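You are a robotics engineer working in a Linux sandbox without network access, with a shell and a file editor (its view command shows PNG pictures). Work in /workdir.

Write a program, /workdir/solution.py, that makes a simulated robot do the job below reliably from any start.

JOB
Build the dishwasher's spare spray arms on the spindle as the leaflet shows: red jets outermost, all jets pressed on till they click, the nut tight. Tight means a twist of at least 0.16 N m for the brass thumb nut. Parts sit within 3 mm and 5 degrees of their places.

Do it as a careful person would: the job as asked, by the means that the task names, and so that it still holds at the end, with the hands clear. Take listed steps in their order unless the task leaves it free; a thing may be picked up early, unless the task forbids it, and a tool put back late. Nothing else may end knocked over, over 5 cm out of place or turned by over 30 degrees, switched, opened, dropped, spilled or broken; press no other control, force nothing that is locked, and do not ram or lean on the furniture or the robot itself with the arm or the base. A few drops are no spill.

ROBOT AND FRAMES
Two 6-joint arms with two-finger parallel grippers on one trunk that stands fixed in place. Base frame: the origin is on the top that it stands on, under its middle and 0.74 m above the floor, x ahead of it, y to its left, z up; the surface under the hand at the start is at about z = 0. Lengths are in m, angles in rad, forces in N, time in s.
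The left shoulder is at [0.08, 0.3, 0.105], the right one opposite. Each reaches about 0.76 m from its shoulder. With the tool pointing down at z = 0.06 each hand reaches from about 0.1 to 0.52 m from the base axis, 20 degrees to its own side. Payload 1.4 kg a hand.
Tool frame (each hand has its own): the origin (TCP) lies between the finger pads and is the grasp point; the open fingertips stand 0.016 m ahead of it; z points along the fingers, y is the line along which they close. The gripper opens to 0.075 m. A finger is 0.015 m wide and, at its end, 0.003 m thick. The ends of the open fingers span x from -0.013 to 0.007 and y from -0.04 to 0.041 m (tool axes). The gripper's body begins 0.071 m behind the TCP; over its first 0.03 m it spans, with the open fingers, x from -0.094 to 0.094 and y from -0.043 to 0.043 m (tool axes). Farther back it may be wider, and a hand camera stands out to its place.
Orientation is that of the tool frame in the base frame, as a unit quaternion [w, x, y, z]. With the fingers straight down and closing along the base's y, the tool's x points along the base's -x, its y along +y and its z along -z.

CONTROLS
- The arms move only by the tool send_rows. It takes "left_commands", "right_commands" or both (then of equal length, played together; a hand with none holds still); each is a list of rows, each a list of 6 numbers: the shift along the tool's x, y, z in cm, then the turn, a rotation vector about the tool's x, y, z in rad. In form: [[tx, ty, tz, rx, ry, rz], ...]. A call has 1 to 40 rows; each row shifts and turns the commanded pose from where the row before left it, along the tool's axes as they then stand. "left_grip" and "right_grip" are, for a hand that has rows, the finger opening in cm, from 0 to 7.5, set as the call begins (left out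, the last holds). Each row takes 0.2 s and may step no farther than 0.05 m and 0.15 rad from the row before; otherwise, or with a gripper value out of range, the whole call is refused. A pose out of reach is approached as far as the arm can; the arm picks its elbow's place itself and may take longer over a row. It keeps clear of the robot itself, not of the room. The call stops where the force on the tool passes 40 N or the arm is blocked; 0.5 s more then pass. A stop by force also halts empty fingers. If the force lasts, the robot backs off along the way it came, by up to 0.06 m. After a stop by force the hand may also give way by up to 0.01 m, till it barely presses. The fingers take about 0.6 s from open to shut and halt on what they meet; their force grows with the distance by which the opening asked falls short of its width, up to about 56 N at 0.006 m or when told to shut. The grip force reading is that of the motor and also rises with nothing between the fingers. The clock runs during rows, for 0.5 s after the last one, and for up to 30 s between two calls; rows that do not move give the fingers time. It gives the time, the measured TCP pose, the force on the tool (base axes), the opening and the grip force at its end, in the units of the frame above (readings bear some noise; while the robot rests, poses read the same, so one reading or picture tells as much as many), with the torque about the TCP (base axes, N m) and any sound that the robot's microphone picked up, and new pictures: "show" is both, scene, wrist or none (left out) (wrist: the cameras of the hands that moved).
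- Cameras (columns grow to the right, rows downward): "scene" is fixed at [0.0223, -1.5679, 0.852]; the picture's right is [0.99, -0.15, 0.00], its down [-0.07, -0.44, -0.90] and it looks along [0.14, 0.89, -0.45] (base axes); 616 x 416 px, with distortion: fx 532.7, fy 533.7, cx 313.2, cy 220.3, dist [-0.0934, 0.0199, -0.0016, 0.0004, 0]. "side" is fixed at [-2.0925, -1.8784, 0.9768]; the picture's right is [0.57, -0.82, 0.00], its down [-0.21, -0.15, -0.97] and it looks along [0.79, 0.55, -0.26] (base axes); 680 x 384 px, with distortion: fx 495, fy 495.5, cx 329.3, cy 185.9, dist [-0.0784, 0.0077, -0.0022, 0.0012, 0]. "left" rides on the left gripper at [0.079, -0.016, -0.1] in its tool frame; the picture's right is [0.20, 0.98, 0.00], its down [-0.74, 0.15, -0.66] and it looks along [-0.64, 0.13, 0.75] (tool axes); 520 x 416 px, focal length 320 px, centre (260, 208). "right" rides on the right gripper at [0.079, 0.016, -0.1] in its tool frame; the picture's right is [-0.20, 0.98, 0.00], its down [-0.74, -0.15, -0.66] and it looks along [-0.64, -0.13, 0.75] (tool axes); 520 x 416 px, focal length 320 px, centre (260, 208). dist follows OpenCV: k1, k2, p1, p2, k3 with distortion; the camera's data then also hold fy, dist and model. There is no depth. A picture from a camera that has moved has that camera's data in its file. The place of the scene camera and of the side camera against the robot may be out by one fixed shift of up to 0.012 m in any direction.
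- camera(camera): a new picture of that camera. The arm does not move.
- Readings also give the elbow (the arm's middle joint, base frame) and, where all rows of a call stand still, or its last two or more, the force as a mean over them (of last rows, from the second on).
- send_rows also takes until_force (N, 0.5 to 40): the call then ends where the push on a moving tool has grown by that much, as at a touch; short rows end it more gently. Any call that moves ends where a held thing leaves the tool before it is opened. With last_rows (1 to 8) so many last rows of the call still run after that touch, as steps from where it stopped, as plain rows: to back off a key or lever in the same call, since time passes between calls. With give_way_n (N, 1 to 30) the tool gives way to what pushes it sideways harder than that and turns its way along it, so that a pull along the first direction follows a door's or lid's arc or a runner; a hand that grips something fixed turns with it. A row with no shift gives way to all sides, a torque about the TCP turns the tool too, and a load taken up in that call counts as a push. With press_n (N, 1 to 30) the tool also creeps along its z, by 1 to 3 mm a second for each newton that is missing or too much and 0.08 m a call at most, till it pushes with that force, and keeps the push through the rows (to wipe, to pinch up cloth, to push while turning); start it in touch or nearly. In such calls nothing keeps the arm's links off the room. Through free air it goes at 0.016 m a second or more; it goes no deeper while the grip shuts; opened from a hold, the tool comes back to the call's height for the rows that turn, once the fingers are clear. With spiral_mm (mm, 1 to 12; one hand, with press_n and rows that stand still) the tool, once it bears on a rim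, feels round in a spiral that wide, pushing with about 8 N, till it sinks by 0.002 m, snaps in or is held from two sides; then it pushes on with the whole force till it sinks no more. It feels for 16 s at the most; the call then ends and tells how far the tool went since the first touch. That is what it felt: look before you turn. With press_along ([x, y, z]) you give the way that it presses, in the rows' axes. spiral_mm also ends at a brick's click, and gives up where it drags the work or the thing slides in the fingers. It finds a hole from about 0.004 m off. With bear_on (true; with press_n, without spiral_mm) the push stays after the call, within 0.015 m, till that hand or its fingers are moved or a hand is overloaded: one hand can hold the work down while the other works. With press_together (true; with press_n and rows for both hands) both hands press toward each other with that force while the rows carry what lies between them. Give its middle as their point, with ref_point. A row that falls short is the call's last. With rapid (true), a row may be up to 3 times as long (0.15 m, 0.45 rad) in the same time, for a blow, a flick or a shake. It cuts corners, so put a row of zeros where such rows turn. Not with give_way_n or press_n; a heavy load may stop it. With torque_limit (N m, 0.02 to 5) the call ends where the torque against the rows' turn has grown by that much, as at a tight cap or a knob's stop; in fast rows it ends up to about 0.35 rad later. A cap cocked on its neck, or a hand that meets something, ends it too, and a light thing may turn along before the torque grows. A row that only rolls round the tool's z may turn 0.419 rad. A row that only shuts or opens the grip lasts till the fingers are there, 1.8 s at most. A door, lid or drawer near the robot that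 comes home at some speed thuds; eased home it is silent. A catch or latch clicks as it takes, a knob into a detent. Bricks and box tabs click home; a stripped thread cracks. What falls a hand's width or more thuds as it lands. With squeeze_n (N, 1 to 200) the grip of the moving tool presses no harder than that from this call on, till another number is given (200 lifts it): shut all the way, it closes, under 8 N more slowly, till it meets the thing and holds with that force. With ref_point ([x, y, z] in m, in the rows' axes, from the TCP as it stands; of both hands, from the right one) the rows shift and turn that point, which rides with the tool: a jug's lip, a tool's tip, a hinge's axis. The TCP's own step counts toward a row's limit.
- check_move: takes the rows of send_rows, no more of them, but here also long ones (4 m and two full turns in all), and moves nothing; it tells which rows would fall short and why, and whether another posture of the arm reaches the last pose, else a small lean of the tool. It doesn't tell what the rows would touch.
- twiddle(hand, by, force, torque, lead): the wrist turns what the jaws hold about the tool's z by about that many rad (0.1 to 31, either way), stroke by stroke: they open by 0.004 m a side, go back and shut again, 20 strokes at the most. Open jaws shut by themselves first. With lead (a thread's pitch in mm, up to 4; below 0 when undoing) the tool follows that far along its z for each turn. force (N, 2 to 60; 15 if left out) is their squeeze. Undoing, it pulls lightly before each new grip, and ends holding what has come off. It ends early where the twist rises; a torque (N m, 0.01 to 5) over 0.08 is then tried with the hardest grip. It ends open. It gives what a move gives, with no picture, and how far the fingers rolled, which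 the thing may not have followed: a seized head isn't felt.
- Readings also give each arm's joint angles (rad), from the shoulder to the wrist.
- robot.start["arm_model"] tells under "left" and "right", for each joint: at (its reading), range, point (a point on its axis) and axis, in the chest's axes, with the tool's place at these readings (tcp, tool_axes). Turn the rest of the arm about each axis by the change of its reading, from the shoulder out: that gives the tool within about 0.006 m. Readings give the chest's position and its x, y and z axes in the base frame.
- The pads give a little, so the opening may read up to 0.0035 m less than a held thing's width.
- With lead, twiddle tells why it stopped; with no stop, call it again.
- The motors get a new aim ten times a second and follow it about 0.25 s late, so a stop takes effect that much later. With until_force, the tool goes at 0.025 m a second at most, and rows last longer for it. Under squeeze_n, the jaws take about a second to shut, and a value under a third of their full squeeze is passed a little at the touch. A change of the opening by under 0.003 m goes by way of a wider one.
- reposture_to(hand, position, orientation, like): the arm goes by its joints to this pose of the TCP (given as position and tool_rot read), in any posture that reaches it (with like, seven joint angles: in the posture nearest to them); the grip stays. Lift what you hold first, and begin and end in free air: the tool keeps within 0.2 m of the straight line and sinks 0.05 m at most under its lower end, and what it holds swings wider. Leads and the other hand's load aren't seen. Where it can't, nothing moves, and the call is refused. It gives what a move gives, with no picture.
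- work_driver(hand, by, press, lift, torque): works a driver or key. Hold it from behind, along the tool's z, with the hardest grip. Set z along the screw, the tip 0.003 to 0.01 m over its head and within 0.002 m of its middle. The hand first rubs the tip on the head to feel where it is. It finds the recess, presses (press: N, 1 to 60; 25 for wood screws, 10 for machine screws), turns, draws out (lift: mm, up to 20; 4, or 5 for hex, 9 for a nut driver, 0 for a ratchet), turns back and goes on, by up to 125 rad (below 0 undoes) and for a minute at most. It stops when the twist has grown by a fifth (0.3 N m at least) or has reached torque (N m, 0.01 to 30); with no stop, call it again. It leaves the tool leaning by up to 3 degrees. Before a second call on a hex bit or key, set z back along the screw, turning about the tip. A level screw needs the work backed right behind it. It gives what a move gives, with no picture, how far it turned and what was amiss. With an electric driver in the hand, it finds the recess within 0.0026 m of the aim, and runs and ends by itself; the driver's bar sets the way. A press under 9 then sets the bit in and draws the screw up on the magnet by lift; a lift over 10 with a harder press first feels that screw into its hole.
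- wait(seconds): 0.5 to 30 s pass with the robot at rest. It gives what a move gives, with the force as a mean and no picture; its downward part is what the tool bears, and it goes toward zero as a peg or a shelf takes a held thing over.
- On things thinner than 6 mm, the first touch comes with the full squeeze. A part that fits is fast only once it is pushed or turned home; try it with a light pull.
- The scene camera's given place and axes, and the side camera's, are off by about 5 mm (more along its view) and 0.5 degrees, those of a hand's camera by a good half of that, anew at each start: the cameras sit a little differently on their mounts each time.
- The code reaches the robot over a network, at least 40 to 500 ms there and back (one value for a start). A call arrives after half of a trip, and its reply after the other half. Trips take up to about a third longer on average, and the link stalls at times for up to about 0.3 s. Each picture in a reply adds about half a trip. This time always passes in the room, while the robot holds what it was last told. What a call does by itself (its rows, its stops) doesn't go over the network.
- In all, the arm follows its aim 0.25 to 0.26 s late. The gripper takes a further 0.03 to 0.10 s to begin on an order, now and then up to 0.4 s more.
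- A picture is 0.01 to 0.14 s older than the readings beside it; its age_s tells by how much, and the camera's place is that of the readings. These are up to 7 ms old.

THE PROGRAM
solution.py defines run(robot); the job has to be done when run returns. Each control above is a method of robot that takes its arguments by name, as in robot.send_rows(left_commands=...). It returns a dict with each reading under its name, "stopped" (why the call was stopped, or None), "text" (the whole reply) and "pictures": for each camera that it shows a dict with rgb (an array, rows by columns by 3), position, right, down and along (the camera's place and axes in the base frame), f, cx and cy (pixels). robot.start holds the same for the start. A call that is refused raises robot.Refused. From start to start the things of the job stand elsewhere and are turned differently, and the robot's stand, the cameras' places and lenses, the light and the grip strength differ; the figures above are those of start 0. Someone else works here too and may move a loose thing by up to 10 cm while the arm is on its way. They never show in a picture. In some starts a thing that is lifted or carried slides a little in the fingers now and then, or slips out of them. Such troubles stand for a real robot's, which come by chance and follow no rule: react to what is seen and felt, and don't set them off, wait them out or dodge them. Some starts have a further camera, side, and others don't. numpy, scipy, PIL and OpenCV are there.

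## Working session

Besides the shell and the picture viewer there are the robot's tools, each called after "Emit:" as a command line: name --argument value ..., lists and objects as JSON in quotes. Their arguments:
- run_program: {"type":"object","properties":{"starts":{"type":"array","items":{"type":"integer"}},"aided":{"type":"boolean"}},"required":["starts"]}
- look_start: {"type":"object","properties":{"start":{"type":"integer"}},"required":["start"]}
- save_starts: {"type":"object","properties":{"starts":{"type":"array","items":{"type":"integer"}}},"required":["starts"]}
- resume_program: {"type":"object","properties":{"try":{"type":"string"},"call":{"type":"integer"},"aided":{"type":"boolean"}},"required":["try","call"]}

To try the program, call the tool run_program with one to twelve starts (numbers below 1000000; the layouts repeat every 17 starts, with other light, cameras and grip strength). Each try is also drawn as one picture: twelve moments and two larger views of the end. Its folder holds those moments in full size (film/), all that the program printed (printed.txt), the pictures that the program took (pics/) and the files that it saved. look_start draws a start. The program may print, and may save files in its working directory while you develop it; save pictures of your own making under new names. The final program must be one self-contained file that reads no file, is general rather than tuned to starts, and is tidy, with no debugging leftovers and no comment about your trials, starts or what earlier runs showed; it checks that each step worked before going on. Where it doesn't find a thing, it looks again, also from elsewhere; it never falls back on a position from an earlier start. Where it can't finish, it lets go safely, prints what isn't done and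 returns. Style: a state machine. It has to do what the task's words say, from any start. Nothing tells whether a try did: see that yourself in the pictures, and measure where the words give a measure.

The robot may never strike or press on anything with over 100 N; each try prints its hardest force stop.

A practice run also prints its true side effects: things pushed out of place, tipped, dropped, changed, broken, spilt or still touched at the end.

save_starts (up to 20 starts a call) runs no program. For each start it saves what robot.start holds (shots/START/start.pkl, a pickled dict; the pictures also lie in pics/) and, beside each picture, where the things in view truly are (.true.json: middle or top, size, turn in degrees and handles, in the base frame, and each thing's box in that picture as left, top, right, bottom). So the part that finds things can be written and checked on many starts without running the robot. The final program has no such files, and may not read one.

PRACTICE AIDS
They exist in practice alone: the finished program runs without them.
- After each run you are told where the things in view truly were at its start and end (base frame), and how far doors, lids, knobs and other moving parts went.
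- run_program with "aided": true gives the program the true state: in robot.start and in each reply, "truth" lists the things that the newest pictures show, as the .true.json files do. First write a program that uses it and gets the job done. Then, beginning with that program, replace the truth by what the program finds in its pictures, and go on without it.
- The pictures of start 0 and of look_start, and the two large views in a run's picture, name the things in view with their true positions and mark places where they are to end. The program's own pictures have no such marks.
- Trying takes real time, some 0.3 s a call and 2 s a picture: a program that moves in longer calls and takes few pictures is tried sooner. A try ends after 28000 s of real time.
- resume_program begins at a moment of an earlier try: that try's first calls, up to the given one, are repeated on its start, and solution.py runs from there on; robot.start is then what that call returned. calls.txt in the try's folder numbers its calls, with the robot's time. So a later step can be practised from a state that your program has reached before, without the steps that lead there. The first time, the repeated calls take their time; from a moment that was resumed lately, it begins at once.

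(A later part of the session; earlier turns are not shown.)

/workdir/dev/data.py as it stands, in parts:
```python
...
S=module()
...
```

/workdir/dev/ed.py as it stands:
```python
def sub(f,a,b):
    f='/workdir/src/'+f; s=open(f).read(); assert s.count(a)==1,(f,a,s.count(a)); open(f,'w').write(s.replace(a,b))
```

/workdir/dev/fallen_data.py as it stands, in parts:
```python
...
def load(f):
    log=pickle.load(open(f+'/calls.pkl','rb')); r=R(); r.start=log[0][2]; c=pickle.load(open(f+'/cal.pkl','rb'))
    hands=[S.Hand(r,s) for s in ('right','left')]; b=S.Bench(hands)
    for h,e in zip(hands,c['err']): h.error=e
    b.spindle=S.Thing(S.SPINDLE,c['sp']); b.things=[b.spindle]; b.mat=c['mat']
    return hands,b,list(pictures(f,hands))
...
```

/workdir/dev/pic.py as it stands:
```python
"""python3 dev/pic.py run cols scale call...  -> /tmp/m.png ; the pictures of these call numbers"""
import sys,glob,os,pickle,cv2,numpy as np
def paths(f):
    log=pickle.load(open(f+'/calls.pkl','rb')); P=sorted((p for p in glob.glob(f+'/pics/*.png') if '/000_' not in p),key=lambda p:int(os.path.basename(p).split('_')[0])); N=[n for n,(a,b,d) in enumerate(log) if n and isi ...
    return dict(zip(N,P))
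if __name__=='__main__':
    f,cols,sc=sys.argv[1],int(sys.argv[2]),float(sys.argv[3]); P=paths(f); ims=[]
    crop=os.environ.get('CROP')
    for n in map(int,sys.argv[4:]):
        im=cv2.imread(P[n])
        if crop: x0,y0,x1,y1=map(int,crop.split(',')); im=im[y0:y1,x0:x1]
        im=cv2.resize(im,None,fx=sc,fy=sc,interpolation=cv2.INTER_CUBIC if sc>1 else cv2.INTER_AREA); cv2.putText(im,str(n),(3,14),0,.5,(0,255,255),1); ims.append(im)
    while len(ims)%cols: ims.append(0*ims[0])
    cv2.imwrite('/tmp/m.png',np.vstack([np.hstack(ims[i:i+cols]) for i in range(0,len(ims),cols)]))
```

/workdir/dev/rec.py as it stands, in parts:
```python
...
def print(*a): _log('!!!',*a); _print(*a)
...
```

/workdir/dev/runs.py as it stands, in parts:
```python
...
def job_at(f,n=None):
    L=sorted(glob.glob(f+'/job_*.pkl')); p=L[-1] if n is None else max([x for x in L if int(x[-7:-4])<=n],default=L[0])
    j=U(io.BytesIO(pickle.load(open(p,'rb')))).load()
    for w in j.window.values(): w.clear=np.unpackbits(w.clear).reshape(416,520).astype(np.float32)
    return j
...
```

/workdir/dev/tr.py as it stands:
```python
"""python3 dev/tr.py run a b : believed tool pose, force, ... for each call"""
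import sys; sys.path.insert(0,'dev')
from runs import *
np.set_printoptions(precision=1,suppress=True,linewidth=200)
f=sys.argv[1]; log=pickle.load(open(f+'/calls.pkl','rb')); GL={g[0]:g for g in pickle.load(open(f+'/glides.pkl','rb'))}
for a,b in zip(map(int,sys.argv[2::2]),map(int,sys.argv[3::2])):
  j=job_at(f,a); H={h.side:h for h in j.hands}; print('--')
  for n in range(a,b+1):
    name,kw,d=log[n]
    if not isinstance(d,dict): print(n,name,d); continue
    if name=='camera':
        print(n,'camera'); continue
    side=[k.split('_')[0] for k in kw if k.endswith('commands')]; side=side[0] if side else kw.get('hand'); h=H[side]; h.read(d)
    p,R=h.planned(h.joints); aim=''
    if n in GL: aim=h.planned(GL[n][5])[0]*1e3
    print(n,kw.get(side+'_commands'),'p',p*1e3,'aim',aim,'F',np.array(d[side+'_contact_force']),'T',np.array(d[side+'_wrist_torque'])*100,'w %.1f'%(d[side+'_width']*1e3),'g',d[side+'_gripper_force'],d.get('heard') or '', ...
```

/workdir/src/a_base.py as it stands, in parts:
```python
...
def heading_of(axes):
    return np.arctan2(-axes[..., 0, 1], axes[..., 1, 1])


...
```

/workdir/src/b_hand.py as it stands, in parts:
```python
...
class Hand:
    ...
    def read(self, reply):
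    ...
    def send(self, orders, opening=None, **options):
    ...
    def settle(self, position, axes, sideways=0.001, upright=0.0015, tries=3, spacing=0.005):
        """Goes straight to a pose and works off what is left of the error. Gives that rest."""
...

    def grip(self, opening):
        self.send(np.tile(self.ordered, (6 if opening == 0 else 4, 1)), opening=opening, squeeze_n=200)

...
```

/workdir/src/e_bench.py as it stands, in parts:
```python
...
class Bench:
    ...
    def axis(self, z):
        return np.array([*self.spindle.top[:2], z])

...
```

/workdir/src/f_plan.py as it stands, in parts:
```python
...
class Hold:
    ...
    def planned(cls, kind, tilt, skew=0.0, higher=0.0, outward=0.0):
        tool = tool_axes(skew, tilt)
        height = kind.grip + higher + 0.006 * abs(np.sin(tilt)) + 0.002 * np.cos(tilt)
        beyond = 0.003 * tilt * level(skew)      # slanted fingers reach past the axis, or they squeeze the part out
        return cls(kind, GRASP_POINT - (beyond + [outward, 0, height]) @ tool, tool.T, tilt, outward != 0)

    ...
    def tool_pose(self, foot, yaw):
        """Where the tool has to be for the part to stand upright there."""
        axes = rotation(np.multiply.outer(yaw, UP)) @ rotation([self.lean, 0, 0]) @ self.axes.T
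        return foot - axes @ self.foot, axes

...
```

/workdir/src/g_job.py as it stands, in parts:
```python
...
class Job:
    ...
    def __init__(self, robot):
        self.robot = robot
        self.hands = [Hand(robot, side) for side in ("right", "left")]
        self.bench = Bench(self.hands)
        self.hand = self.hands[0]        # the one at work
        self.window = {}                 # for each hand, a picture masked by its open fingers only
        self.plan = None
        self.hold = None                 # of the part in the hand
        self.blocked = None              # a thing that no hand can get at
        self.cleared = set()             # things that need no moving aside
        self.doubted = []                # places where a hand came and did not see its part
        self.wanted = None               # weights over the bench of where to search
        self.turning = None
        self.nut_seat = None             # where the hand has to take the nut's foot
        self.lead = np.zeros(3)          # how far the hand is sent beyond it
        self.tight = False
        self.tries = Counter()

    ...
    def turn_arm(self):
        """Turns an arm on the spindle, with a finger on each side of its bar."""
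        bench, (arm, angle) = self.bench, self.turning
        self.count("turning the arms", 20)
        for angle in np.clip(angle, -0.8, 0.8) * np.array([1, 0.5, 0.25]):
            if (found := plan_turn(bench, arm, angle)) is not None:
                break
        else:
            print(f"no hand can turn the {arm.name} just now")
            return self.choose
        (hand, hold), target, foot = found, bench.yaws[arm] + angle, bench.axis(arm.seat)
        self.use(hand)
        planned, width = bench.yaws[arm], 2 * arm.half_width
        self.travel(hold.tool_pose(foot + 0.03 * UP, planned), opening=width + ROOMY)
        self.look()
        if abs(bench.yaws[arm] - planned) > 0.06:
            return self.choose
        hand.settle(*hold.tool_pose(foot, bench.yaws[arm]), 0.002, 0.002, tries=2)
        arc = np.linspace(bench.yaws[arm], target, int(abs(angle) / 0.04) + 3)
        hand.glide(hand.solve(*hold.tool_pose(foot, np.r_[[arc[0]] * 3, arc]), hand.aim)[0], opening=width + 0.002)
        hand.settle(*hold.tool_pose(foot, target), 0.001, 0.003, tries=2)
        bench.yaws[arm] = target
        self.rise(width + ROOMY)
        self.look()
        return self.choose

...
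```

```bash
cd /workdir; cat dev/runs.py | head -40; python3 dev/pic.py runs/036_start54 2 1 794 801 809 815; cat > /tmp/a.py <<'E'
import sys; sys.path.insert(0,'dev')
from runs import *
np.set_printoptions(precision=3,suppress=True,linewidth=200)
f='runs/036_start54'; log=pickle.load(open(f+'/calls.pkl','rb')); j=job_at(f,785); h=j.hand
print(j.bench.axis(0))
for n in range(792,800):
    name,kw,d=log[n]
    if name=='camera': continue
    h.read(d); p,R=h.planned(h.joints); print(n,h.side,p,'heading',np.degrees(S.heading_of(R)),'z',R[:,2],h.joints)
E
python3 /tmp/a.py
```

```text
"""helpers to read a dev run: shots with truth, saved jobs"""
import sys; sys.path.insert(0,'dev')
from data import *
import json,io,re
KN={'slide ring':S.RING,'wide wash arm':S.WIDE,'spacer bush':S.BUSH,'thin rinse arm':S.THIN,'brass thumb nut':S.NUT,'wash jet':S.BLUE,'drive jet':S.RED,'rinse jet':S.YELLOW}
_K={k.name:k for k in S.PARTS+(S.SPINDLE,*S.ON_SIDE.values(),*S.UPTURNED.values())}
class U(pickle.Unpickler):
    def persistent_load(s,p): return _K[p[1]] if p[0]=='kind' else getattr(S,p[1],S.Job)
def job_at(f,n=None):
    L=sorted(glob.glob(f+'/job_*.pkl')); p=L[-1] if n is None else max([x for x in L if int(x[-7:-4])<=n],default=L[0])
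    j=U(io.BytesIO(pickle.load(open(p,'rb')))).load()
    for w in j.window.values(): w.clear=np.unpackbits(w.clear).reshape(416,520).astype(np.float32)
    return j
def states(f):
    return [(int(m[1]),m[2]) for m in (re.match(r'#(\d+) t=\d+ cpu=\d+ (\w+)',l) for l in open(f+'/log.txt')) if m]
def pictures(f,hands):
    """yields call number, state, shot, truth, path"""
    log=pickle.load(open(f+'/calls.pkl','rb')); st=states(f); H={h.side:h for h in hands}
    P=sorted((p for p in glob.glob(f+'/pics/*.png') if '/000_' not in p),key=lambda p:int(os.path.basename(p).split('_')[0])); i=0
    links=pickle.load(open(f+'/links.pkl','rb')) if os.path.exists(f+'/links.pkl') else {}
    W={}
    for n,(name,kw,d) in enumerate(log):
        if isinstance(d,dict): W.update({k:v for k,v in d.items() if k.endswith('_width')})
        if n==0 or not isinstance(d,dict): continue
        for side,pic in (d.get('pictures') or {}).items():
            p=P[i]; i+=1; assert side in p,(p,n)
            h=H[side]; ax=h.picture_axes(pic)@h.mount[1].T; seed=np.array(d[side+'_joint angles'])[h.chain.used] if side+'_joint angles' in d else h.joints
            q=h.chain.inverse(pic['position']-ax@h.mount[0],ax,seed)[0]; h.joints=q
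            s=S.Shot(h,cv2.imread(p)[...,::-1].copy(),links.get(n,q+h.bending(q)),W[side+'_width'],pic['f'],np.array([259.5,207.5])).locate(); s.q=q
            yield n,([x for k,x in st if k<n] or [''])[-1],s,d.get('truth',[]),p
[ 0.339 -0.06   0.   ]
792 right [0.335 0.011 0.088] heading 91.88002023143395 z [-0.018  0.141 -0.99 ] [ 0.893  0.591  1.167  1.254  1.481 -0.659]
793 right [0.336 0.012 0.089] heading 92.35466368157202 z [-0.014  0.142 -0.99 ] [ 0.894  0.59   1.164  1.254  1.483 -0.666]
795 right [0.334 0.011 0.064] heading 93.62657073721154 z [-0.008  0.147 -0.989] [ 0.899  0.572  1.293  1.134  1.485 -0.684]
796 right [0.338 0.015 0.07 ] heading 91.2457534449001 z [ 0.008  0.165 -0.986] [ 0.896  0.573  1.268  1.134  1.487 -0.645]
797 right [0.338 0.016 0.069] heading 91.0797506918058 z [ 0.01   0.166 -0.986] [ 0.896  0.572  1.27   1.131  1.487 -0.642]
798 right [0.339 0.014 0.066] heading 90.29005818196582 z [ 0.006  0.158 -0.987] [ 0.891  0.584  1.264  1.135  1.488 -0.634]
799 right [0.339 0.014 0.066] heading 90.2900112071822 z [ 0.006  0.158 -0.987] [ 0.891  0.584  1.265  1.134  1.488 -0.634]
```

View /tmp/m.png

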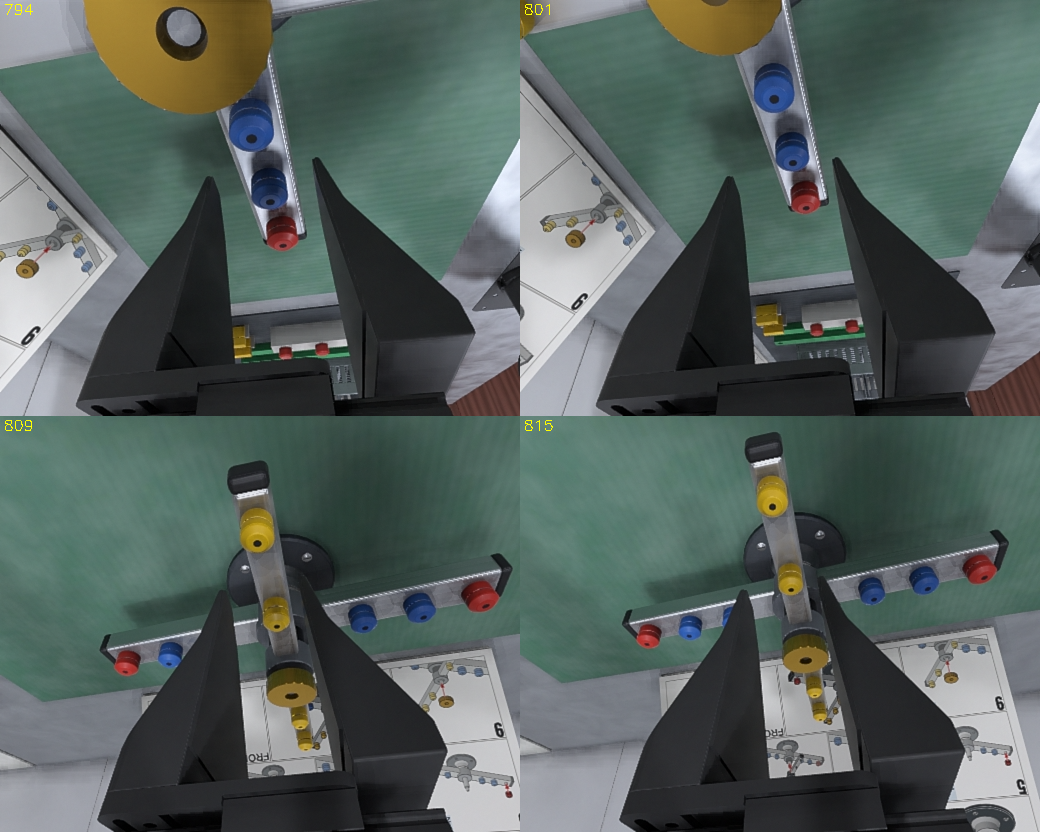

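```bash
cd /workdir; python3 - <<'E'
import sys; sys.path.insert(0,'dev')
from ed import sub
sub('b_hand.py','''    def grip(self, opening):
        self.send(np.tile(self.ordered, (6 if opening == 0 else 4, 1)), opening=opening, squeeze_n=200)''','''    def grip(self, opening, squeeze=200):
        self.send(np.tile(self.ordered, (6 if opening == 0 else 4, 1)), opening=opening, squeeze_n=squeeze)''')
sub('g_job.py','''        hand.settle(*hold.tool_pose(foot, target), 0.001, 0.003, tries=2)
        bench.yaws[arm] = target''','''        hand.settle(*hold.tool_pose(foot, target), 0.0008, 0.002)
        hand.grip(0, squeeze=12)      # takes up the slack
        bench.yaws[arm] = target''')
E
for s in 65 41; do echo == $s; grep -n '!!!' runs/036_start$s/log.txt; done; for s in 66 70 72; do echo == $s; grep -n '!!!' runs/036_start$s/log.txt; done
```

```text
== 65
49:!!! the wide wash arm isn't where it was
74:!!! stopped: a pose was out of reach
76:!!! the wide wash arm has slipped from the fingers
95:!!! the blue wash jet didn't click
299:!!! the yellow rinse jet didn't click
307:!!! the yellow rinse jet didn't click
321:!!! the yellow rinse jet isn't where it was
340:!!! the yellow rinse jet didn't click
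348:!!! the yellow rinse jet didn't click
454:!!! done
== 41
205:!!! the blue wash jet didn't click
213:!!! the blue wash jet didn't click
292:!!! the spacer bush doesn't lie as it seemed to
299:!!! the spacer bush on its side isn't where it was
309:!!! the spacer bush isn't where it was
344:!!! the thin rinse arm isn't where it was
492:!!! stopped: stopped in row 19 (left hand): the held thing left the tool; the commanded pose is now the measured one
515:!!! done
== 66
170:!!! the red drive jet doesn't lie as it seemed to
442:!!! done
== 70
46:!!! the blue wash jet isn't where it was
344:!!! the yellow rinse jet didn't click
352:!!! the yellow rinse jet didn't click
389:!!! the fingers didn't get the brass thumb nut
441:!!! done
== 72
7:!!! the slide ring isn't where it was
148:!!! the blue wash jet isn't where it was
167:!!! the blue wash jet didn't click
291:!!! the thin rinse arm has shifted in the fingers
468:!!! done
```

```bash
cd /workdir; sed -n 45,84p runs/036_start65/log.txt | cut -c1-260; python3 - <<'E'
import pickle
log=pickle.load(open('/workdir/runs/036_start65/calls.pkl','rb'))
for n,(a,b,d) in enumerate(log[:140]):
    if isinstance(d,dict) and (any('reach' in k for k in d) or 'commanded pose is now' in d.get('text','')): print(n,a,b,{k:v for k,v in d.items() if k not in('truth','pictures')})
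E
```

```text
   plan wide wash arm right cost 0.6 tilt 0.30 open 58 at [237.4 106.6  29. ] yaw 2 -> [390.2 -59.6  38. ] 
#126 t=293 cpu=59 FETCH
      settle #129 z 68 miss [0.5 0.5 2.7] sag [ 1.  3.  1. -3.  1. -1.]
      look #130 spindle [] arms [] new []
!!! the wide wash arm isn't where it was
    true-believed [ 6.7 50.4 -0. ] tilt 0 yaw 0.0
#130 t=310 cpu=59 CHOOSE
#130 t=310 cpu=59 SEARCH
      look #135 spindle [(array([-2.2,  1.5]), 0.92)] arms [] new [('wide wash arm', array([244.3, 157. ,  29. ]))]
#135 t=325 cpu=61 CHOOSE
   plan wide wash arm left cost 0.6 tilt 0.45 open 58 at [244.3 157.   29. ] yaw 0 -> [390.1 -59.9  38. ] 
#135 t=325 cpu=63 FETCH
      settle #138 z 68 miss [-1.6 -0.3 -0.9] sag [-0. -2.  0. -2.  5.  2.]
      look #139 spindle [] arms [] new []
    true-believed [-0.8 -0.2 -0. ] tilt 0 yaw 0.0
#139 t=336 cpu=63 GRASP
      settle #140 z 48 miss [-0.4 -1.2  0.4] sag [-2. -2.  1. -2.  8.  2.]
      settle #141 z 28 miss [-0.5 -0.3 -0.1] sag [-4. -1.  0. -2.  7.  1.]
      held #143 shift [ 0.2 -0.3  0.3] foot [ 6.3 -0.3 25. ] w 43.5 true-believed [-1.5 -0.1 -0.4] tilt 0 yaw 0.0
#143 t=348 cpu=64 CARRY
      settle #148 z 149 miss [-0.2  2.1 -9. ] sag [ -3. -25. -11. -12. -10.  -5.]
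      look #149 spindle [(array([ 1. , -0.9]), 0.71)] arms [] new []
      held #149 shift [-0.3 -0.2 -0.4] foot [ 6.  -0.4 24.6] w 43.5 true-believed [-0.9  0.6 -1.4] tilt 1 yaw -90.0
      goal shift [ 0.8 -0.5  0.6] 
#149 t=364 cpu=65 THREAD
      settle #152 z 140 miss [-0.6 -0.5 -3. ] sag [ -2. -25. -11. -16.  -6.   5.]
      settle #153 z 128 miss [ 0.5 -1.1 -1.5] sag [ -2. -25.  -3. -20.  -4.   3.]
      settle #155 z 115 miss [-0.6  1.8 -3.9] sag [  0. -25. -10. -23.  -6.   1.]
      settle #156 z 66 miss [-0.8  1.5 -1.9] sag [  1. -25. -11. -25.  -7.   1.]
!!! stopped: a pose was out of reach
#157 t=394 cpu=65 RECOVER
!!! the wide wash arm has slipped from the fingers
      look #160 spindle [] arms [] new [('brass thumb nut', array([ 321.4, -180.5,   18. ])), ('yellow rinse jet', array([ 472.2, -166.3,   18. ])), ('yellow rinse jet', array([ 258.4, -213.1,   18. ]))]
#160 t=400 cpu=65 CHOOSE
   plan blue wash jet left cost 0.7 tilt 0.30 open 32 at [422.8 227.1  18.1] yaw 0 -> [390.2  32.9  56. ] 
#160 t=400 cpu=68 FETCH
      settle #164 z 65 miss [-0.6 -0.6 -1.1] sag [ -1. -11.   2.  -6.   4.  -5.]
      look #165 spindle [] arms [] new []
    true-believed [ 0.1 -0.2  0.4] tilt 0 yaw 139.0
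#165 t=416 cpu=70 GRASP
```

```bash
cd /workdir; sed -n 280,350p runs/036_start41/log.txt | cut -c1-260
```

```text
   turn wide wash arm -4.0
#466 t=1268 cpu=126 TURN_ARM
      settle #469 z 93 miss [ 0.7  1.3 -2.2] sag [-3. -6.  2. -3. -6.  2.]
      look #470 spindle [(array([0.3, 0.4]), 0.77)] arms [('wide', 274.2, [(-85.0, 0)])] new []
      settle #471 z 63 miss [0.9 1.5 1.5] sag [ 0. -4.  3. -5. -6.  7.]
      settle #474 z 63 miss [-0.9  0.1 -0.5] sag [ -5.   4.  -7.  -1. -10.  -7.]
      look #477 spindle [(array([0.6, 0. ]), 0.79)] arms [('wide', 270.0, [(-89.0, 0)])] new []
#477 t=1298 cpu=127 CHOOSE
   plan spacer bush left cost 1.2 tilt 0.30 open 39 at [454.4  36.8  19.2] yaw 15 -> [390.3  39.2  64. ] 
#477 t=1298 cpu=129 FETCH
      settle #480 z 63 miss [-0.7 -0.   1.7] sag [-1.  3. -0. -4.  2.  4.]
      look #481 spindle [(array([-1. , -1.7]), 0.81)] arms [] new [('spacer bush on its side', array([445.8,  35. ,  28.4]))]
!!! the spacer bush doesn't lie as it seemed to
    true-believed [-1.4  1.2 -0.2] tilt 0 yaw 87.0
#481 t=1311 cpu=130 CHOOSE
   plan spacer bush on its side left cost 11.8 tilt 0.30 open 39 at [445.8  35.   28.4] yaw -75 -> [287.8 117.8   3. ] aside
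#481 t=1311 cpu=131 FETCH
      settle #486 z 67 miss [-0.3  0.2 -1.8] sag [  4. -14.  -4.  -1.   8.   7.]
      look #487 spindle [(array([-0.5, -0.8]), 0.84)] arms [('wide', 271.2, [(-89.0, 0)])] new []
!!! the spacer bush on its side isn't where it was
    true-believed [ 7.1  2.9 -4.7] tilt 0 yaw 87.0
#487 t=1326 cpu=133 CHOOSE
#487 t=1326 cpu=133 SEARCH
      look #491 spindle [(array([ 0.8, -0.2]), 0.84)] arms [('wide', 270.2, [(-89.0, 0)])] new [('spacer bush', array([455.4,  36.7,  19. ]))]
#491 t=1335 cpu=135 CHOOSE
   plan spacer bush left cost 1.1 tilt 0.30 open 39 at [455.4  36.7  19. ] yaw 15 -> [390.4  39.   64. ] 
#491 t=1335 cpu=136 FETCH
      settle #494 z 63 miss [-2.2 -0.3  1.3] sag [-1.  1. -4. -1.  4.  4.]
      look #495 spindle [(array([-0.5, -0.7]), 0.86)] arms [] new []
!!! the spacer bush isn't where it was
    true-believed [-2.4  1.3  0. ] tilt 0 yaw 87.0
#495 t=1349 cpu=137 CHOOSE
#495 t=1349 cpu=137 SEARCH
      look #499 spindle [(array([-0.4, -1.1]), 0.7)] arms [('wide', 270.8, [(-89.0, 0)])] new []
#499 t=1356 cpu=138 CHOOSE
#499 t=1356 cpu=138 SEARCH
      look #502 spindle [(array([ 0.4, -1.5]), 0.91)] arms [('wide', 270.8, [(-89.0, 0)])] new [('spacer bush', array([454.6,  35.5,  19. ]))]
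#502 t=1360 cpu=139 CHOOSE
   plan spacer bush left cost 1.2 tilt 0.30 open 39 at [454.6  35.5  19. ] yaw 15 -> [390.4  38.7  64. ] 
#502 t=1360 cpu=141 FETCH
      settle #506 z 63 miss [-0.7 -0.8 -2.5] sag [  0. -11.  -3.  -0.   7.  -8.]
      look #507 spindle [(array([-0.7, -1.3]), 0.84)] arms [] new []
    true-believed [-1.6  2.5 -0. ] tilt 0 yaw 87.0
#507 t=1374 cpu=142 GRASP
      settle #508 z 38 miss [0.3 1.6 0.2] sag [  2. -10.  -4.  -1.   6.  -4.]
      settle #512 z 23 miss [ 1.6 -1.4  3.1] sag [-1.  5.  2. -0. -1.  7.]
      held #514 shift [ 0.1 -0.9  0.3] foot [ 5.2 -0.8 23. ] w 23.9 true-believed [-0.8  2.3  0.2] tilt 1 yaw 88.0
#514 t=1397 cpu=142 CARRY
      settle #519 z 147 miss [-0.6 -0.4 -0.9] sag [  0. -11.  -1.   0.  -7.  -5.]
      look #520 spindle [(array([-0.1, -0.1]), 0.82)] arms [('wide', 270.9, [(-89.0, 0)])] new []
      held #520 shift [ 0.   0.4 -0. ] foot [ 5.2 -0.4 22.9] w 23.8 true-believed [-0.9  0.5  0. ] tilt 1 yaw 28.0
      goal shift [-0.1 -0.1  0. ] 
#520 t=1413 cpu=143 THREAD
      settle #522 z 138 miss [-0.5 -0.8  0.4] sag [  1.  -6. -10.   4.  -7.  -7.]
      settle #523 z 126 miss [-0.9 -0.3  0.2] sag [-1. -7. -8.  1. -7. -7.]
      settle #524 z 113 miss [-0.8  0.8  0.2] sag [-1. -8. -5. -5. -9. -7.]
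      settle #525 z 90 miss [-0.6  1.1  0.6] sag [ -1.  -6.  -7.  -7. -10.  -4.]
#527 t=1440 cpu=144 CHECK_STACK
      look #528 spindle [(array([-0.5,  1.6]), 0.84)] arms [('wide', 271.6, [(-89.0, 0)])] new []
#528 t=1440 cpu=144 CHOOSE
   plan thin rinse arm left cost 0.7 tilt 0.45 open 46 at [ 180.1 -182.9   19. ] yaw 263 -> [390.4  38.7  80. ] 
#528 t=1440 cpu=145 FETCH
      settle #532 z 60 miss [-0.4 -0.2 -3.5] sag [ -1. -14. -10.   4.   5.   5.]
      look #533 spindle [] arms [] new []
!!! the thin rinse arm isn't where it was
    true-believed [-1.1 -0.2  1. ] tilt 0 yaw 83.0
#533 t=1456 cpu=146 CHOOSE
#533 t=1456 cpu=146 SEARCH
      look #537 spindle [(array([-0.5, -1.2]), 0.83)] arms [('wide', 271.9, [(-89.0, 0)])] new [('thin rinse arm', array([ 179.6, -183.6,   22. ])), ('yellow rinse jet', array([ 324.2, -106.8,   18. ]))]
#537 t=1467 cpu=148 CHOOSE
   plan thin rinse arm left cost 0.7 tilt 0.45 open 46 at [ 179.6 -183.6   22. ] yaw 263 -> [390.3  38.6  80. ] 
```

```bash
cd /workdir; python3 - <<'E'
import pickle
log=pickle.load(open('/workdir/runs/036_start65/calls.pkl','rb'))
for n in (155,156,157,158):
    a,b,d=log[n]; print(n,a,b,{k:v for k,v in d.items() if k not in('truth','pictures') and not k.startswith('right')})
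E
python3 dev/tr.py runs/036_start65 139 160; sed -n 155,160p runs/036_start65/calls.txt | cut -c1-400; python3 dev/pic.py runs/036_start41 3 0.8 481 487 491 495 507 533
```

```text
155 send_rows {'left_commands': 15} {'stopped': None, 'clock': 387.6, 'left_position': [0.3938, -0.0448, 0.1084], 'left_tool_rot': [0.153, 0.545, 0.817, -0.111], 'left_contact_force': [4.8, -4.0, -0.4], 'left_wrist_torque': [0.1, 0.09, 0.01], 'left_width': 0.0435, 'left_gripper_force': 53.0, 'left_joint angles': [0.78, 0.686, 0.0, 0.969, 1.138, 1.412, -0.368], 'left_elbow': [0.1917, 0.1692, 0.3079], "left joints allow a turn about the tool's z of": [1.745, -2.443], 'chest position': [-0.0, 0.0002, 0.105], 'chest axes': [[1.0, 0.0, 0.0], [0.0, 1.0, 0.0], [0.0, 0.0, 1.0]]}
156 send_rows {'left_commands': 24} {'stopped': None, 'clock': 393.1, 'left_position': [0.393, -0.045, 0.0613], 'left_tool_rot': [0.155, 0.546, 0.816, -0.112], 'left_contact_force': [3.2, -3.7, -0.7], 'left_wrist_torque': [0.02, 0.05, 0.0], 'left_width': 0.0435, 'left_gripper_force': 53.2, 'left_joint angles': [0.78, 0.665, 0.0, 1.19, 0.934, 1.412, -0.37], 'left_elbow': [0.1911, 0.1697, 0.3159], "left joints allow a turn about the tool's z of": [1.571, -2.443], 'chest position': [-0.0, 0.0002, 0.105], 'chest axes': [[1.0, 0.0, 0.0], [0.0, 1.0, 0.0], [0.0, 0.0, 1.0]]}
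157 send_rows {'squeeze_n': 200, 'left_grip': 5.779999999999999, 'left_commands': 4} {'stopped': None, 'clock': 394.5, 'left_position': [0.393, -0.0446, 0.0608], 'left_tool_rot': [0.154, 0.546, 0.816, -0.111], 'left_contact_force': [-1.1, 0.4, -0.7], 'left_mean force': [-0.93, 0.91, -0.39], 'left_wrist_torque': [0.01, -0.01, 0.01], 'left_width': 0.0575, 'left_gripper_force': 0.0, 'left_joint angles': [0.78, 0.668, 0.0, 1.189, 0.937, 1.414, -0.37], 'left_elbow': [0.1893, 0.1719, 0.3114], 'left hand out of reach, approached as far as the arm can': "row 1 (row 1: the arm can't take that pose from this posture; short by 0.0 m and 0.07 rad)", "left joints allow a turn about the tool's z of": [1.745, -2.443], 'chest position': [-0.0, 0.0002, 0.105], 'chest axes': [[1.0, 0.0, 0.0], [0.0, 1.0, 0.0], [0.0, 0.0, 1.0]]}
158 send_rows {'squeeze_n': 200, 'left_grip': 6.550000000000001, 'left_commands': 4} {'stopped': None, 'clock': 396.1, 'left_position': [0.3932, -0.0445, 0.0608], 'left_tool_rot': [0.154, 0.546, 0.816, -0.111], 'left_contact_force': [-1.0, 0.9, -1.0], 'left_mean force': [-0.96, 0.86, -0.47], 'left_wrist_torque': [0.01, -0.06, 0.0], 'left_width': 0.0657, 'left_gripper_force': 0.0, 'left_joint angles': [0.78, 0.668, 0.0, 1.189, 0.937, 1.414, -0.37], 'left_elbow': [0.1893, 0.1719, 0.3114], "left joints allow a turn about the tool's z of": [1.745, -2.443], 'chest position': [-0.0, 0.0002, 0.105], 'chest axes': [[1.0, 0.0, 0.0], [0.0, 1.0, 0.0], [0.0, 0.0, 1.0]]}
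--
139 camera
140 18 p [240.3 154.3  49.2] aim [240.4 155.3  48.8] F [ 1.  -1.7  1. ] T [-4.  4. -1.] w 58.1 g 0.1  
141 18 p [240.3 155.3  28.7] aim [240.4 155.2  28.8] F [-0.1 -0.3 -0.6] T [-2.  5.  1.] w 58.1 g 0.1  
142 6 p [241.1 155.3  28.8] aim  F [-1.1 -1.1 -0.1] T [4. 4. 8.] w 43.5 g 52.9  
143 camera
144 7 p [239.2 156.7  70.6] aim [240.4 155.3  78.8] F [ 1.1 -1.5 -3.8] T [-3. -3.  1.] w 43.5 g 52.9  
145 25 p [386.4 -50.9 151.9] aim  F [ 2.5 -3.8 -0.3] T [8. 6. 8.] w 43.5 g 53.2  
146 None p [386.4 -50.9 151.8] aim  F [ 3.1 -3.3  0.8] T [7. 5. 7.] w 43.5 g 52.8  
147 16 p [387.3 -51.7 135.1] aim [388.3 -54.9 149.6] F [-0.3  0.8 -3.2] T [ 2. -1.  2.] w 43.5 g 52.7  
148 15 p [388.3 -52.7 140.9] aim [388.3 -54.9 149.6] F [-4.   3.1 -6.9] T [-2. -2.  4.] w 43.5 g 53.1  
149 camera
150 16 p [389.9 -54.5 138. ] aim [389.8 -55.3 141.4] F [ 6.7 -6.9  0.2] T [8. 3. 0.] w 43.5 g 53.3  
151 15 p [390.3 -55.2 138.2] aim [389.8 -55.3 141.4] F [ 0.2 -0.6 -4.9] T [ 5. -2. -3.] w 43.5 g 52.8  
152 15 p [389.5 -55.7 138.7] aim [389.8 -55.3 141.4] F [ 4.1 -3.1 -0.5] T [ 7.  3. -2.] w 43.5 g 53.4  
153 17 p [390.5 -56.2 128.2] aim [389.8 -55.3 129.4] F [ 4.1 -3.6 -0.3] T [ 5.  6. -2.] w 43.5 g 52.8  
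154 17 p [389.4 -53.7 112.5] aim [389.7 -55.3 116.4] F [-2.4  1.7 -5.3] T [-3. -1. -3.] w 43.5 g 52.6  
155 15 p [389.1 -53.8 112.8] aim [389.7 -55.3 116.4] F [ 4.8 -4.  -0.4] T [10.  9.  1.] w 43.5 g 53.0  
156 24 p [388.6 -54.2  65.8] aim [389.5 -55.3  67.4] F [ 3.2 -3.7 -0.7] T [2. 5. 0.] w 43.5 g 53.2  
157 4 p [388.6 -53.8  65.2] aim  F [-1.1  0.4 -0.7] T [ 1. -1.  1.] w 57.5 g 0.0  
158 4 p [388.8 -53.7  65.2] aim  F [-1.   0.9 -1. ] T [ 1. -6.  0.] w 65.7 g 0.0  
159 17 p [396.7 -63.2 167.3] aim [389.  -53.7 145.3] F [-2.7  3.  -2. ] T [-4. -6.  2.] w 65.7 g 0.1  
160 camera
155 387.6 s send_rows
156 393.1 s send_rows
157 394.5 s send_rows
158 396.1 s send_rows
159 400.3 s send_rows
160 400.4 s camera
```

View /tmp/m.png

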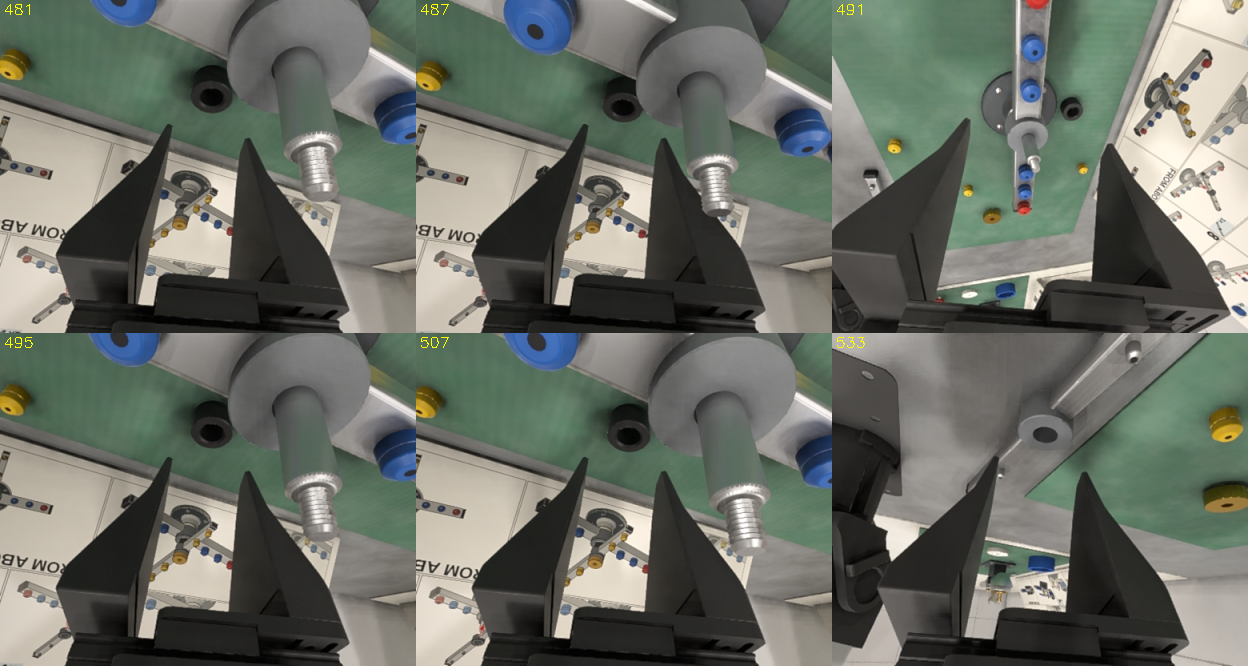

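```bash
cd /workdir; python3 - <<'E'
import sys; sys.path.insert(0,'dev')
from ed import sub
sub('g_job.py','''        hand = self.hand
        hand.grip(opening)
        self.hold = None
''','''        hand, self.hold = self.hand, None
        hand.grip(opening)
''')
E
echo == 41; sed -n 478,500p runs/036_start41/log.txt | cut -c1-230; echo == 66;  sed -n 165,178p runs/036_start66/log.txt | cut -c1-230; grep -n "turn\|INSPECT" runs/036_start66/log.txt | cut -c1-100; echo == 70; sed -n 380,402p runs/036_start70/log.txt | cut -c1-230
```

```text
== 41
      regrip #718 z 101.8 [-1.1 -1.2  0.1] twist before [-0.06, 0.26, 0.08] w 0.0303
      regrip #720 z 101.5 [-0.3  1.2  0.3] twist before [-0.03, 0.32, 0.15] w 0.0303
      regrip #722 z 101.2 [ 0.1  1.3 -0.4] twist before [-0.05, 0.3, 0.1] w 0.0303
      regrip #724 z 100.9 [-0.2 -1.4  0.5] twist before [0.0, 0.27, 0.1] w 0.0304
      regrip #726 z 100.5 [-0.1 -0.1 -0.1] twist before [-0.06, 0.29, 0.12] w 0.0304
      regrip #728 z 100.2 [ 1.  -0.6 -0.1] twist before [-0.05, 0.3, 0.14] w 0.0303
      regrip #730 z 99.9 [0.4 0.9 0.2] twist before [-0.01, 0.26, 0.14] w 0.0305
      regrip #732 z 99.6 [0.9 0.5 0.5] twist before [-0.02, 0.24, 0.07] w 0.0304
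      regrip #734 z 99.3 [-0.4 -0.1 -0.4] twist before [-0.09, 0.2, 0.1] w 0.0305
      regrip #736 z 99.0 [-0.5 -0.8 -0.2] twist before [-0.02, 0.34, 0.11] w 0.0304
      regrip #738 z 99.0 [-0.4  0.4  0.1] twist before [-0.04, 0.33, 0.13] w 0.0304
      regrip #740 z 99.0 [ 0.4 -0.6  0.6] twist before [-0.07, 0.34, 0.14] w 0.0304
      regrip #742 z 99.0 [-0.3 -0.8 -0.6] twist before [-0.05, 0.28, 0.2] w 0.0304
      #743 HEARD None STOP stopped in row 19 (left hand): the held thing left the tool; the commanded pose is now the measured one
!!! stopped: stopped in row 19 (left hand): the held thing left the tool; the commanded pose is now the measured one
#743 t=2164 cpu=176 RECOVER
#745 t=2169 cpu=176 CHECK_STACK
      look #746 spindle [(array([-1.8,  0.4]), 0.67)] arms [('thin', -0.2, [(-179.0, 0)]), ('wide', 269.7, [(-89.0, 0)])] new []
#746 t=2169 cpu=176 CHOOSE
#746 t=2169 cpu=176 REACH_NUT
      settle #750 z 141 miss [-0.1  1.2 -1.7] sag [  1. -11.  -4.  -1.  -7.  -5.]
      settle #753 z 121 miss [-0.2 -1.5  1.4] sag [-2. -3. -4.  4. -5. -1.]
#753 t=2195 cpu=177 TIGHTEN
== 66
#275 t=778 cpu=90 CHOOSE
   plan red drive jet left cost 0.8 tilt 0.00 open 32 at [377.8 250.   18. ] yaw 37 -> [341.2 221.2  56. ] 
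#275 t=778 cpu=92 FETCH
      settle #278 z 64 miss [-0.5 -1.8  1. ] sag [-3.  0.  1. -3.  0.  4.]
      look #279 spindle [] arms [('wide', 269.7, [(-90.0, 0)])] new [('red drive jet on its side', array([378. , 248.1,  21. ]))]
!!! the red drive jet doesn't lie as it seemed to
    true-believed [-0.8 -0.   0.5] tilt 0 yaw -115.0
#279 t=794 cpu=93 CHOOSE
   plan red drive jet left cost 0.7 tilt 0.00 open 32 at [356.1 431.7  17.6] yaw 292 -> [340.3 221.2  56. ] 
#279 t=794 cpu=93 FETCH
      settle #283 z 64 miss [-0.6 -1.5 -1.9] sag [-3. -2. -1. -1.  3. -3.]
      look #284 spindle [] arms [] new []
    true-believed [-0.1  0.2  1. ] tilt 0 yaw 11.0
#284 t=808 cpu=95 GRASP
211:   turn wide wash arm -5.3
339:   turn wide wash arm -2.2
347:   turn thin rinse arm -2.1
425:#644 t=2009 cpu=142 INSPECT
433:#658 t=2061 cpu=143 INSPECT
441:#669 t=2095 cpu=145 INSPECT
== 70
#596 t=1640 cpu=150 CHOOSE
   plan brass thumb nut left cost 1.5 tilt 0.60 open 45 at [ 328.3 -233.2   17.9] yaw 292 -> [389.1  90.3 100. ] 
#596 t=1640 cpu=151 FETCH
      settle #600 z 65 miss [ 0.8 -1.   3.9] sag [-2.  8.  3.  2. -8. -4.]
      look #601 spindle [] arms [] new []
    true-believed [-1.3  0.   0.6] tilt 0 yaw 11.0
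#601 t=1654 cpu=152 GRASP
      settle #603 z 37 miss [ 0.  -0.4 -5.1] sag [ -2.  -8. -10.   4.  -8.  -4.]
      settle #607 z 25 miss [ 0.9 -1.3  4. ] sag [ -2. -13.  -1.   2.  -8.  -2.]
!!! the fingers didn't get the brass thumb nut
      look #610 spindle [] arms [] new [('brass thumb nut', array([ 328.7, -232.9,   18. ]))]
#610 t=1683 cpu=153 CHOOSE
   plan brass thumb nut left cost 1.5 tilt 0.60 open 45 at [ 328.7 -232.9   18. ] yaw 292 -> [389.   90.3 100. ] 
#610 t=1683 cpu=154 FETCH
      settle #615 z 65 miss [-0.3  1.3 -2.7] sag [-1. -5. 11. -8. -1.  1.]
      look #616 spindle [] arms [] new []
    true-believed [-1.5 -0.3  0.5] tilt 0 yaw 11.0
#616 t=1696 cpu=155 GRASP
      settle #618 z 37 miss [ 0.1 -0.7 -3.7] sag [ -0. -19.   8.  -8.   2.   2.]
      settle #622 z 25 miss [ 0.1 -0.3  3.6] sag [-1.  0. -3.  1. -1. -4.]
      held #624 shift [-0.5 -0.3 -0.4] foot [ 9.1 -0.3 23.6] w 30.6 true-believed [-0.4  1.1  1. ] tilt 0 yaw 10.0
#624 t=1722 cpu=155 CARRY
      settle #629 z 149 miss [-0.9 -0.9 -1.2] sag [  0. -13.  -2. -10.  14.   4.]
```

```bash
cd /workdir; echo == 72; sed -n '3,12p;144,152p;280,312p' runs/036_start72/log.txt | cut -c1-230; echo == 65; sed -n '290,356p' runs/036_start65/log.txt | cut -c1-200
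```

```text
== 72
   plan slide ring left cost 1.0 tilt 0.45 open 48 at [331.4 377.1  12. ] yaw 90 -> [388.7  39.5  29. ] 
#81 t=128 cpu=37 FETCH
      settle #84 z 62 miss [-1.5 -1.9 -2. ] sag [-2.  0. -6.  2.  3.  3.]
      look #85 spindle [] arms [] new []
!!! the slide ring isn't where it was
    true-believed [-0.6 -0.2  0.5] tilt 0 yaw -8.0
#85 t=167 cpu=38 CHOOSE
#85 t=167 cpu=38 SEARCH
      look #88 spindle [] arms [] new [('slide ring', array([331.8, 377.6,  12. ]))]
#88 t=172 cpu=40 CHOOSE
   plan blue wash jet right cost 0.6 tilt 0.15 open 32 at [ 237.3 -107.9   18.2] yaw 90 -> [386.8 -53.5  56. ] 
#243 t=643 cpu=100 FETCH
      settle #248 z 64 miss [ 2.  -0.8 -0.1] sag [ 1. -2.  2. -1. -5. -2.]
      look #249 spindle [] arms [('wide', 271.1, [(-89.0, 0)])] new [('blue wash jet', array([ 326.8, -149.6,   18. ]))]
!!! the blue wash jet isn't where it was
    true-believed [ 90.9 -41.1   0.3] tilt 0 yaw 150.0
#249 t=666 cpu=102 CHOOSE
   plan blue wash jet right cost 0.7 tilt 0.15 open 32 at [ 326.8 -149.6   18. ] yaw 105 -> [390.1 -53.6  56. ] 
#249 t=666 cpu=104 FETCH
      settle #436 z 64 miss [-2.1  0.5 -1.5] sag [-1. -4. -1. -3.  4. -1.]
      look #437 spindle [] arms [] new []
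    true-believed [ 0.7 -0.1  2.2] tilt 1 yaw -179.0
#437 t=1191 cpu=128 GRASP
      settle #438 z 42 miss [-0.   1.   1.8] sag [-4. -3.  3. -7.  3. -4.]
      settle #439 z 24 miss [-0.1 -0.4 -0.1] sag [-6. -2.  2. -7.  0. -4.]
      held #441 shift [ 0.1 -0.6 -0. ] foot [ 5.9 -0.6 22.9] w 31.1 true-believed [0.2 0.2 2.3] tilt 1 yaw -179.0
#441 t=1203 cpu=128 CARRY
      settle #446 z 147 miss [ 1.2 -0.1 -5.2] sag [  3. -18.  -5.  -8.  11.   1.]
      look #447 spindle [] arms [('wide', 271.7, [(-89.0, 0)])] new []
      held #447 shift None foot [ 5.9 -0.6 22.9] w 30.7 true-believed [ 1.3 -0.3 -0.8] tilt 30 yaw -173.0
!!! the thin rinse arm has shifted in the fingers
#447 t=1219 cpu=129 FIND_SPOT
#447 t=1219 cpu=129 CARRY
      settle #452 z 66 miss [ 0.5 -1.9  4.2] sag [  2.   7.  -3. -25. -12.  -8.]
      look #453 spindle [] arms [] new []
      held #453 shift None foot [ 5.9 -0.6 22.9] w 30.7 true-believed [ 2.7  1.  -2.2] tilt 19 yaw -83.0
#453 t=1236 cpu=130 PUT_DOWN
      settle #455 z 26 miss [0.2 5.4 1.7] sag [-1.  7.  2.  1. -3. -0.]
      look #458 spindle [] arms [] new [('thin rinse arm', array([235.3, 194.8,  23. ]))]
#458 t=1250 cpu=131 CHOOSE
   plan thin rinse arm left cost 0.5 tilt 0.30 open 46 at [235.3 194.8  23. ] yaw 276 -> [388.2  39.4  80. ] 
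#458 t=1250 cpu=132 FETCH
      settle #464 z 64 miss [-0.3  1.  -0.4] sag [-2. -2.  1. -2. -4. -5.]
      look #465 spindle [] arms [] new []
    true-believed [ 1.2 -0.2  0.2] tilt 0 yaw -83.0
#465 t=1274 cpu=133 GRASP
      settle #466 z 42 miss [1.3 0.5 0.6] sag [-0. -4.  4. -3. -6. -4.]
      settle #467 z 24 miss [-0.8 -0.2 -0.7] sag [-1. -3.  2. -2. -5. -4.]
      held #469 shift [0.6 0.1 0.7] foot [ 3.6  0.1 21.1] w 30.8 true-believed [ 1.6 -1.   0.6] tilt 0 yaw -83.0
#469 t=1285 cpu=133 CARRY
      settle #474 z 145 miss [-1.1  0.4 -2.4] sag [  2. -18.  -5.  -5.   6.   5.]
      look #475 spindle [] arms [('wide', 271.0, [(-89.0, 0)])] new []
== 65
      settle #434 z 25 miss [ 0.   0.2 -2.5] sag [-0. -3.  2.  2. -2. -2.]
      held #436 shift [-1.8 -1.2 -2.2] foot [ 2.3 -0.8 16.9] w 12.3 true-believed [-2.1  0.8 -0.3] tilt 0 yaw 109.0
#436 t=1154 cpu=111 CARRY
      settle #441 z 132 miss [-1.9  0.4 -3.6] sag [ -3. -10.  -7.  -2.   3.   4.]
      look #442 spindle [(array([-1.5,  0.4]), 0.81)] arms [('thin', 1.7, [(-179.0, 0)])] new []
      held #442 shift [-0.1  0.6 -0.1] foot [ 2.2 -0.2 16.8] w 12.3 true-believed [-2.5 -0.   0.2] tilt 1 yaw 72.0
      goal shift [ 0.4 -0.3  0.6] true-goal [-1.5 -0.1 -0.6]
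#442 t=1168 cpu=112 PRESS
      settle #443 z 120 miss [-0.2  0.   0.4] sag [-3. -9. -7. -2.  5.  3.]
!!! the yellow rinse jet didn't click
#466 t=1230 cpu=112 CARRY
      settle #470 z 132 miss [-0.2 -1.3 -0.4] sag [-2. -6. -1. -6. -3.  0.]
      look #471 spindle [(array([-1.7,  0.6]), 0.81)] arms [('thin', 2.6, [(-178.0, 0)])] new []
      held #471 shift [-0.   0.1 -0. ] foot [ 2.1 -0.1 16.8] w 12.3 true-believed [-2.  -0.3  0.1] tilt 1 yaw 72.0
      goal shift [ 0.5 -0.1  0.6] true-goal [-1.5 -0.3 -0.6]
#471 t=1238 cpu=113 PRESS
      settle #472 z 120 miss [ 0.2  0.2 -0.9] sag [-3. -7. -2. -4. -5.  0.]
!!! the yellow rinse jet didn't click
#495 t=1300 cpu=113 FIND_SPOT
#495 t=1300 cpu=113 CARRY
      settle #500 z 59 miss [ 0.6 -0.7 -2.2] sag [ -2. -12.  -2.  -5.  -3.  -1.]
      look #501 spindle [] arms [] new []
      held #501 shift [ 0.  -0.1  0. ] foot [ 2.2 -0.2 16.9] w 12.3 true-believed [-2.9  0.4 -0.2] tilt 1 yaw 133.0
#501 t=1314 cpu=114 PUT_DOWN
      settle #503 z 19 miss [0.5 1.  3.9] sag [-1.  5. -0. -5. -1.  1.]
      look #506 spindle [] arms [] new [('yellow rinse jet', array([241.3,  94.8,  18. ]))]
#506 t=1328 cpu=115 CHOOSE
   plan yellow rinse jet right cost 0.8 tilt 0.45 open 28 at [ 258.2 -213.5   18. ] yaw 352 -> [451.  -57.4  92. ] 
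#506 t=1328 cpu=116 FETCH
      settle #510 z 65 miss [-1.3  0.6 -1.2] sag [-1. -0. -1. -4.  4.  3.]
      look #511 spindle [] arms [] new []
!!! the yellow rinse jet isn't where it was
    true-believed [ 19.8 146.5  90.5] tilt 0 yaw 21.0
#511 t=1343 cpu=117 CHOOSE
   plan yellow rinse jet right cost 0.8 tilt 0.45 open 28 at [241.3  94.8  18. ] yaw 68 -> [451.  -57.4  92. ] 
#511 t=1343 cpu=118 FETCH
      settle #514 z 65 miss [-0.5 -0.7 -0.1] sag [-3. -0.  1. -5. -3. -3.]
      look #515 spindle [] arms [] new []
    true-believed [-1.4 -0.5  0.5] tilt 0 yaw 133.0
#515 t=1357 cpu=120 GRASP
      settle #517 z 37 miss [0.  0.5 1.4] sag [-3.  6.  3. -5. -3. -2.]
      settle #521 z 24 miss [-0.  -0.2 -2. ] sag [-4. -1.  1. -5. -3. -0.]
      held #523 shift [-1.9 -0.7 -2.2] foot [ 2.1 -0.7 17.5] w 12.4 true-believed [-2.4  0.3 -0.4] tilt 0 yaw 135.0
#523 t=1383 cpu=120 CARRY
      settle #528 z 133 miss [-0.1 -0.4 -3.7] sag [ 1. -9. -4. -2.  3.  1.]
      look #529 spindle [(array([-0.7,  0.4]), 0.82)] arms [('thin', 4.7, [(-176.0, 0)])] new []
      held #529 shift [-0.2  0.5 -0.3] foot [ 1.9 -0.2 17.2] w 12.4 true-believed [-2.   0.3 -0.1] tilt 1 yaw 68.0
      goal shift [ 0.7 -0.4  0.9] true-goal [-1.5 -0.2 -0.9]
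#529 t=1398 cpu=121 PRESS
      settle #530 z 120 miss [ 0.5 -0.7  1.3] sag [  3. -11.   3.  -8.   4.   1.]
!!! the yellow rinse jet didn't click
#553 t=1461 cpu=121 CARRY
      settle #558 z 132 miss [-0.8  0.5 -1.7] sag [ -2. -14.  -2.  -5.  -2.  -1.]
      look #559 spindle [(array([-0.6, -0.7]), 0.81)] arms [('thin', 5.2, [(-174.0, 0)])] new []
      held #559 shift [-0.   0.1  0. ] foot [ 1.9 -0.1 17.2] w 12.3 true-believed [-2.2  0.4  0.5] tilt 0 yaw 84.0
      goal shift [0.7 0.4 1. ] true-goal [-1.6  0.7 -1. ]
#559 t=1473 cpu=122 PRESS
      settle #562 z 120 miss [-0.1  0.2  1.8] sag [-3. -3. -0. -4. -1. -2.]
!!! the yellow rinse jet didn't click
#585 t=1542 cpu=122 FIND_SPOT
#585 t=1542 cpu=122 CARRY
      settle #590 z 59 miss [-0.  -1.1 -3.4] sag [  0. -14.  -2.  -7.  -1.  -3.]
      look #591 spindle [] arms [] new []
      held #591 shift [ 0. -0.  0.] foot [ 1.9 -0.1 17.3] w 12.3 true-believed [-2.3  0.  -1. ] tilt 1 yaw 130.0
#591 t=1555 cpu=123 PUT_DOWN
      settle #593 z 19 miss [-0.1  1.5  3.5] sag [-2.  6. -0. -6. -2. -2.]
      look #596 spindle [] arms [] new [('yellow rinse jet', array([242.8,  94.6,  18. ]))]
```

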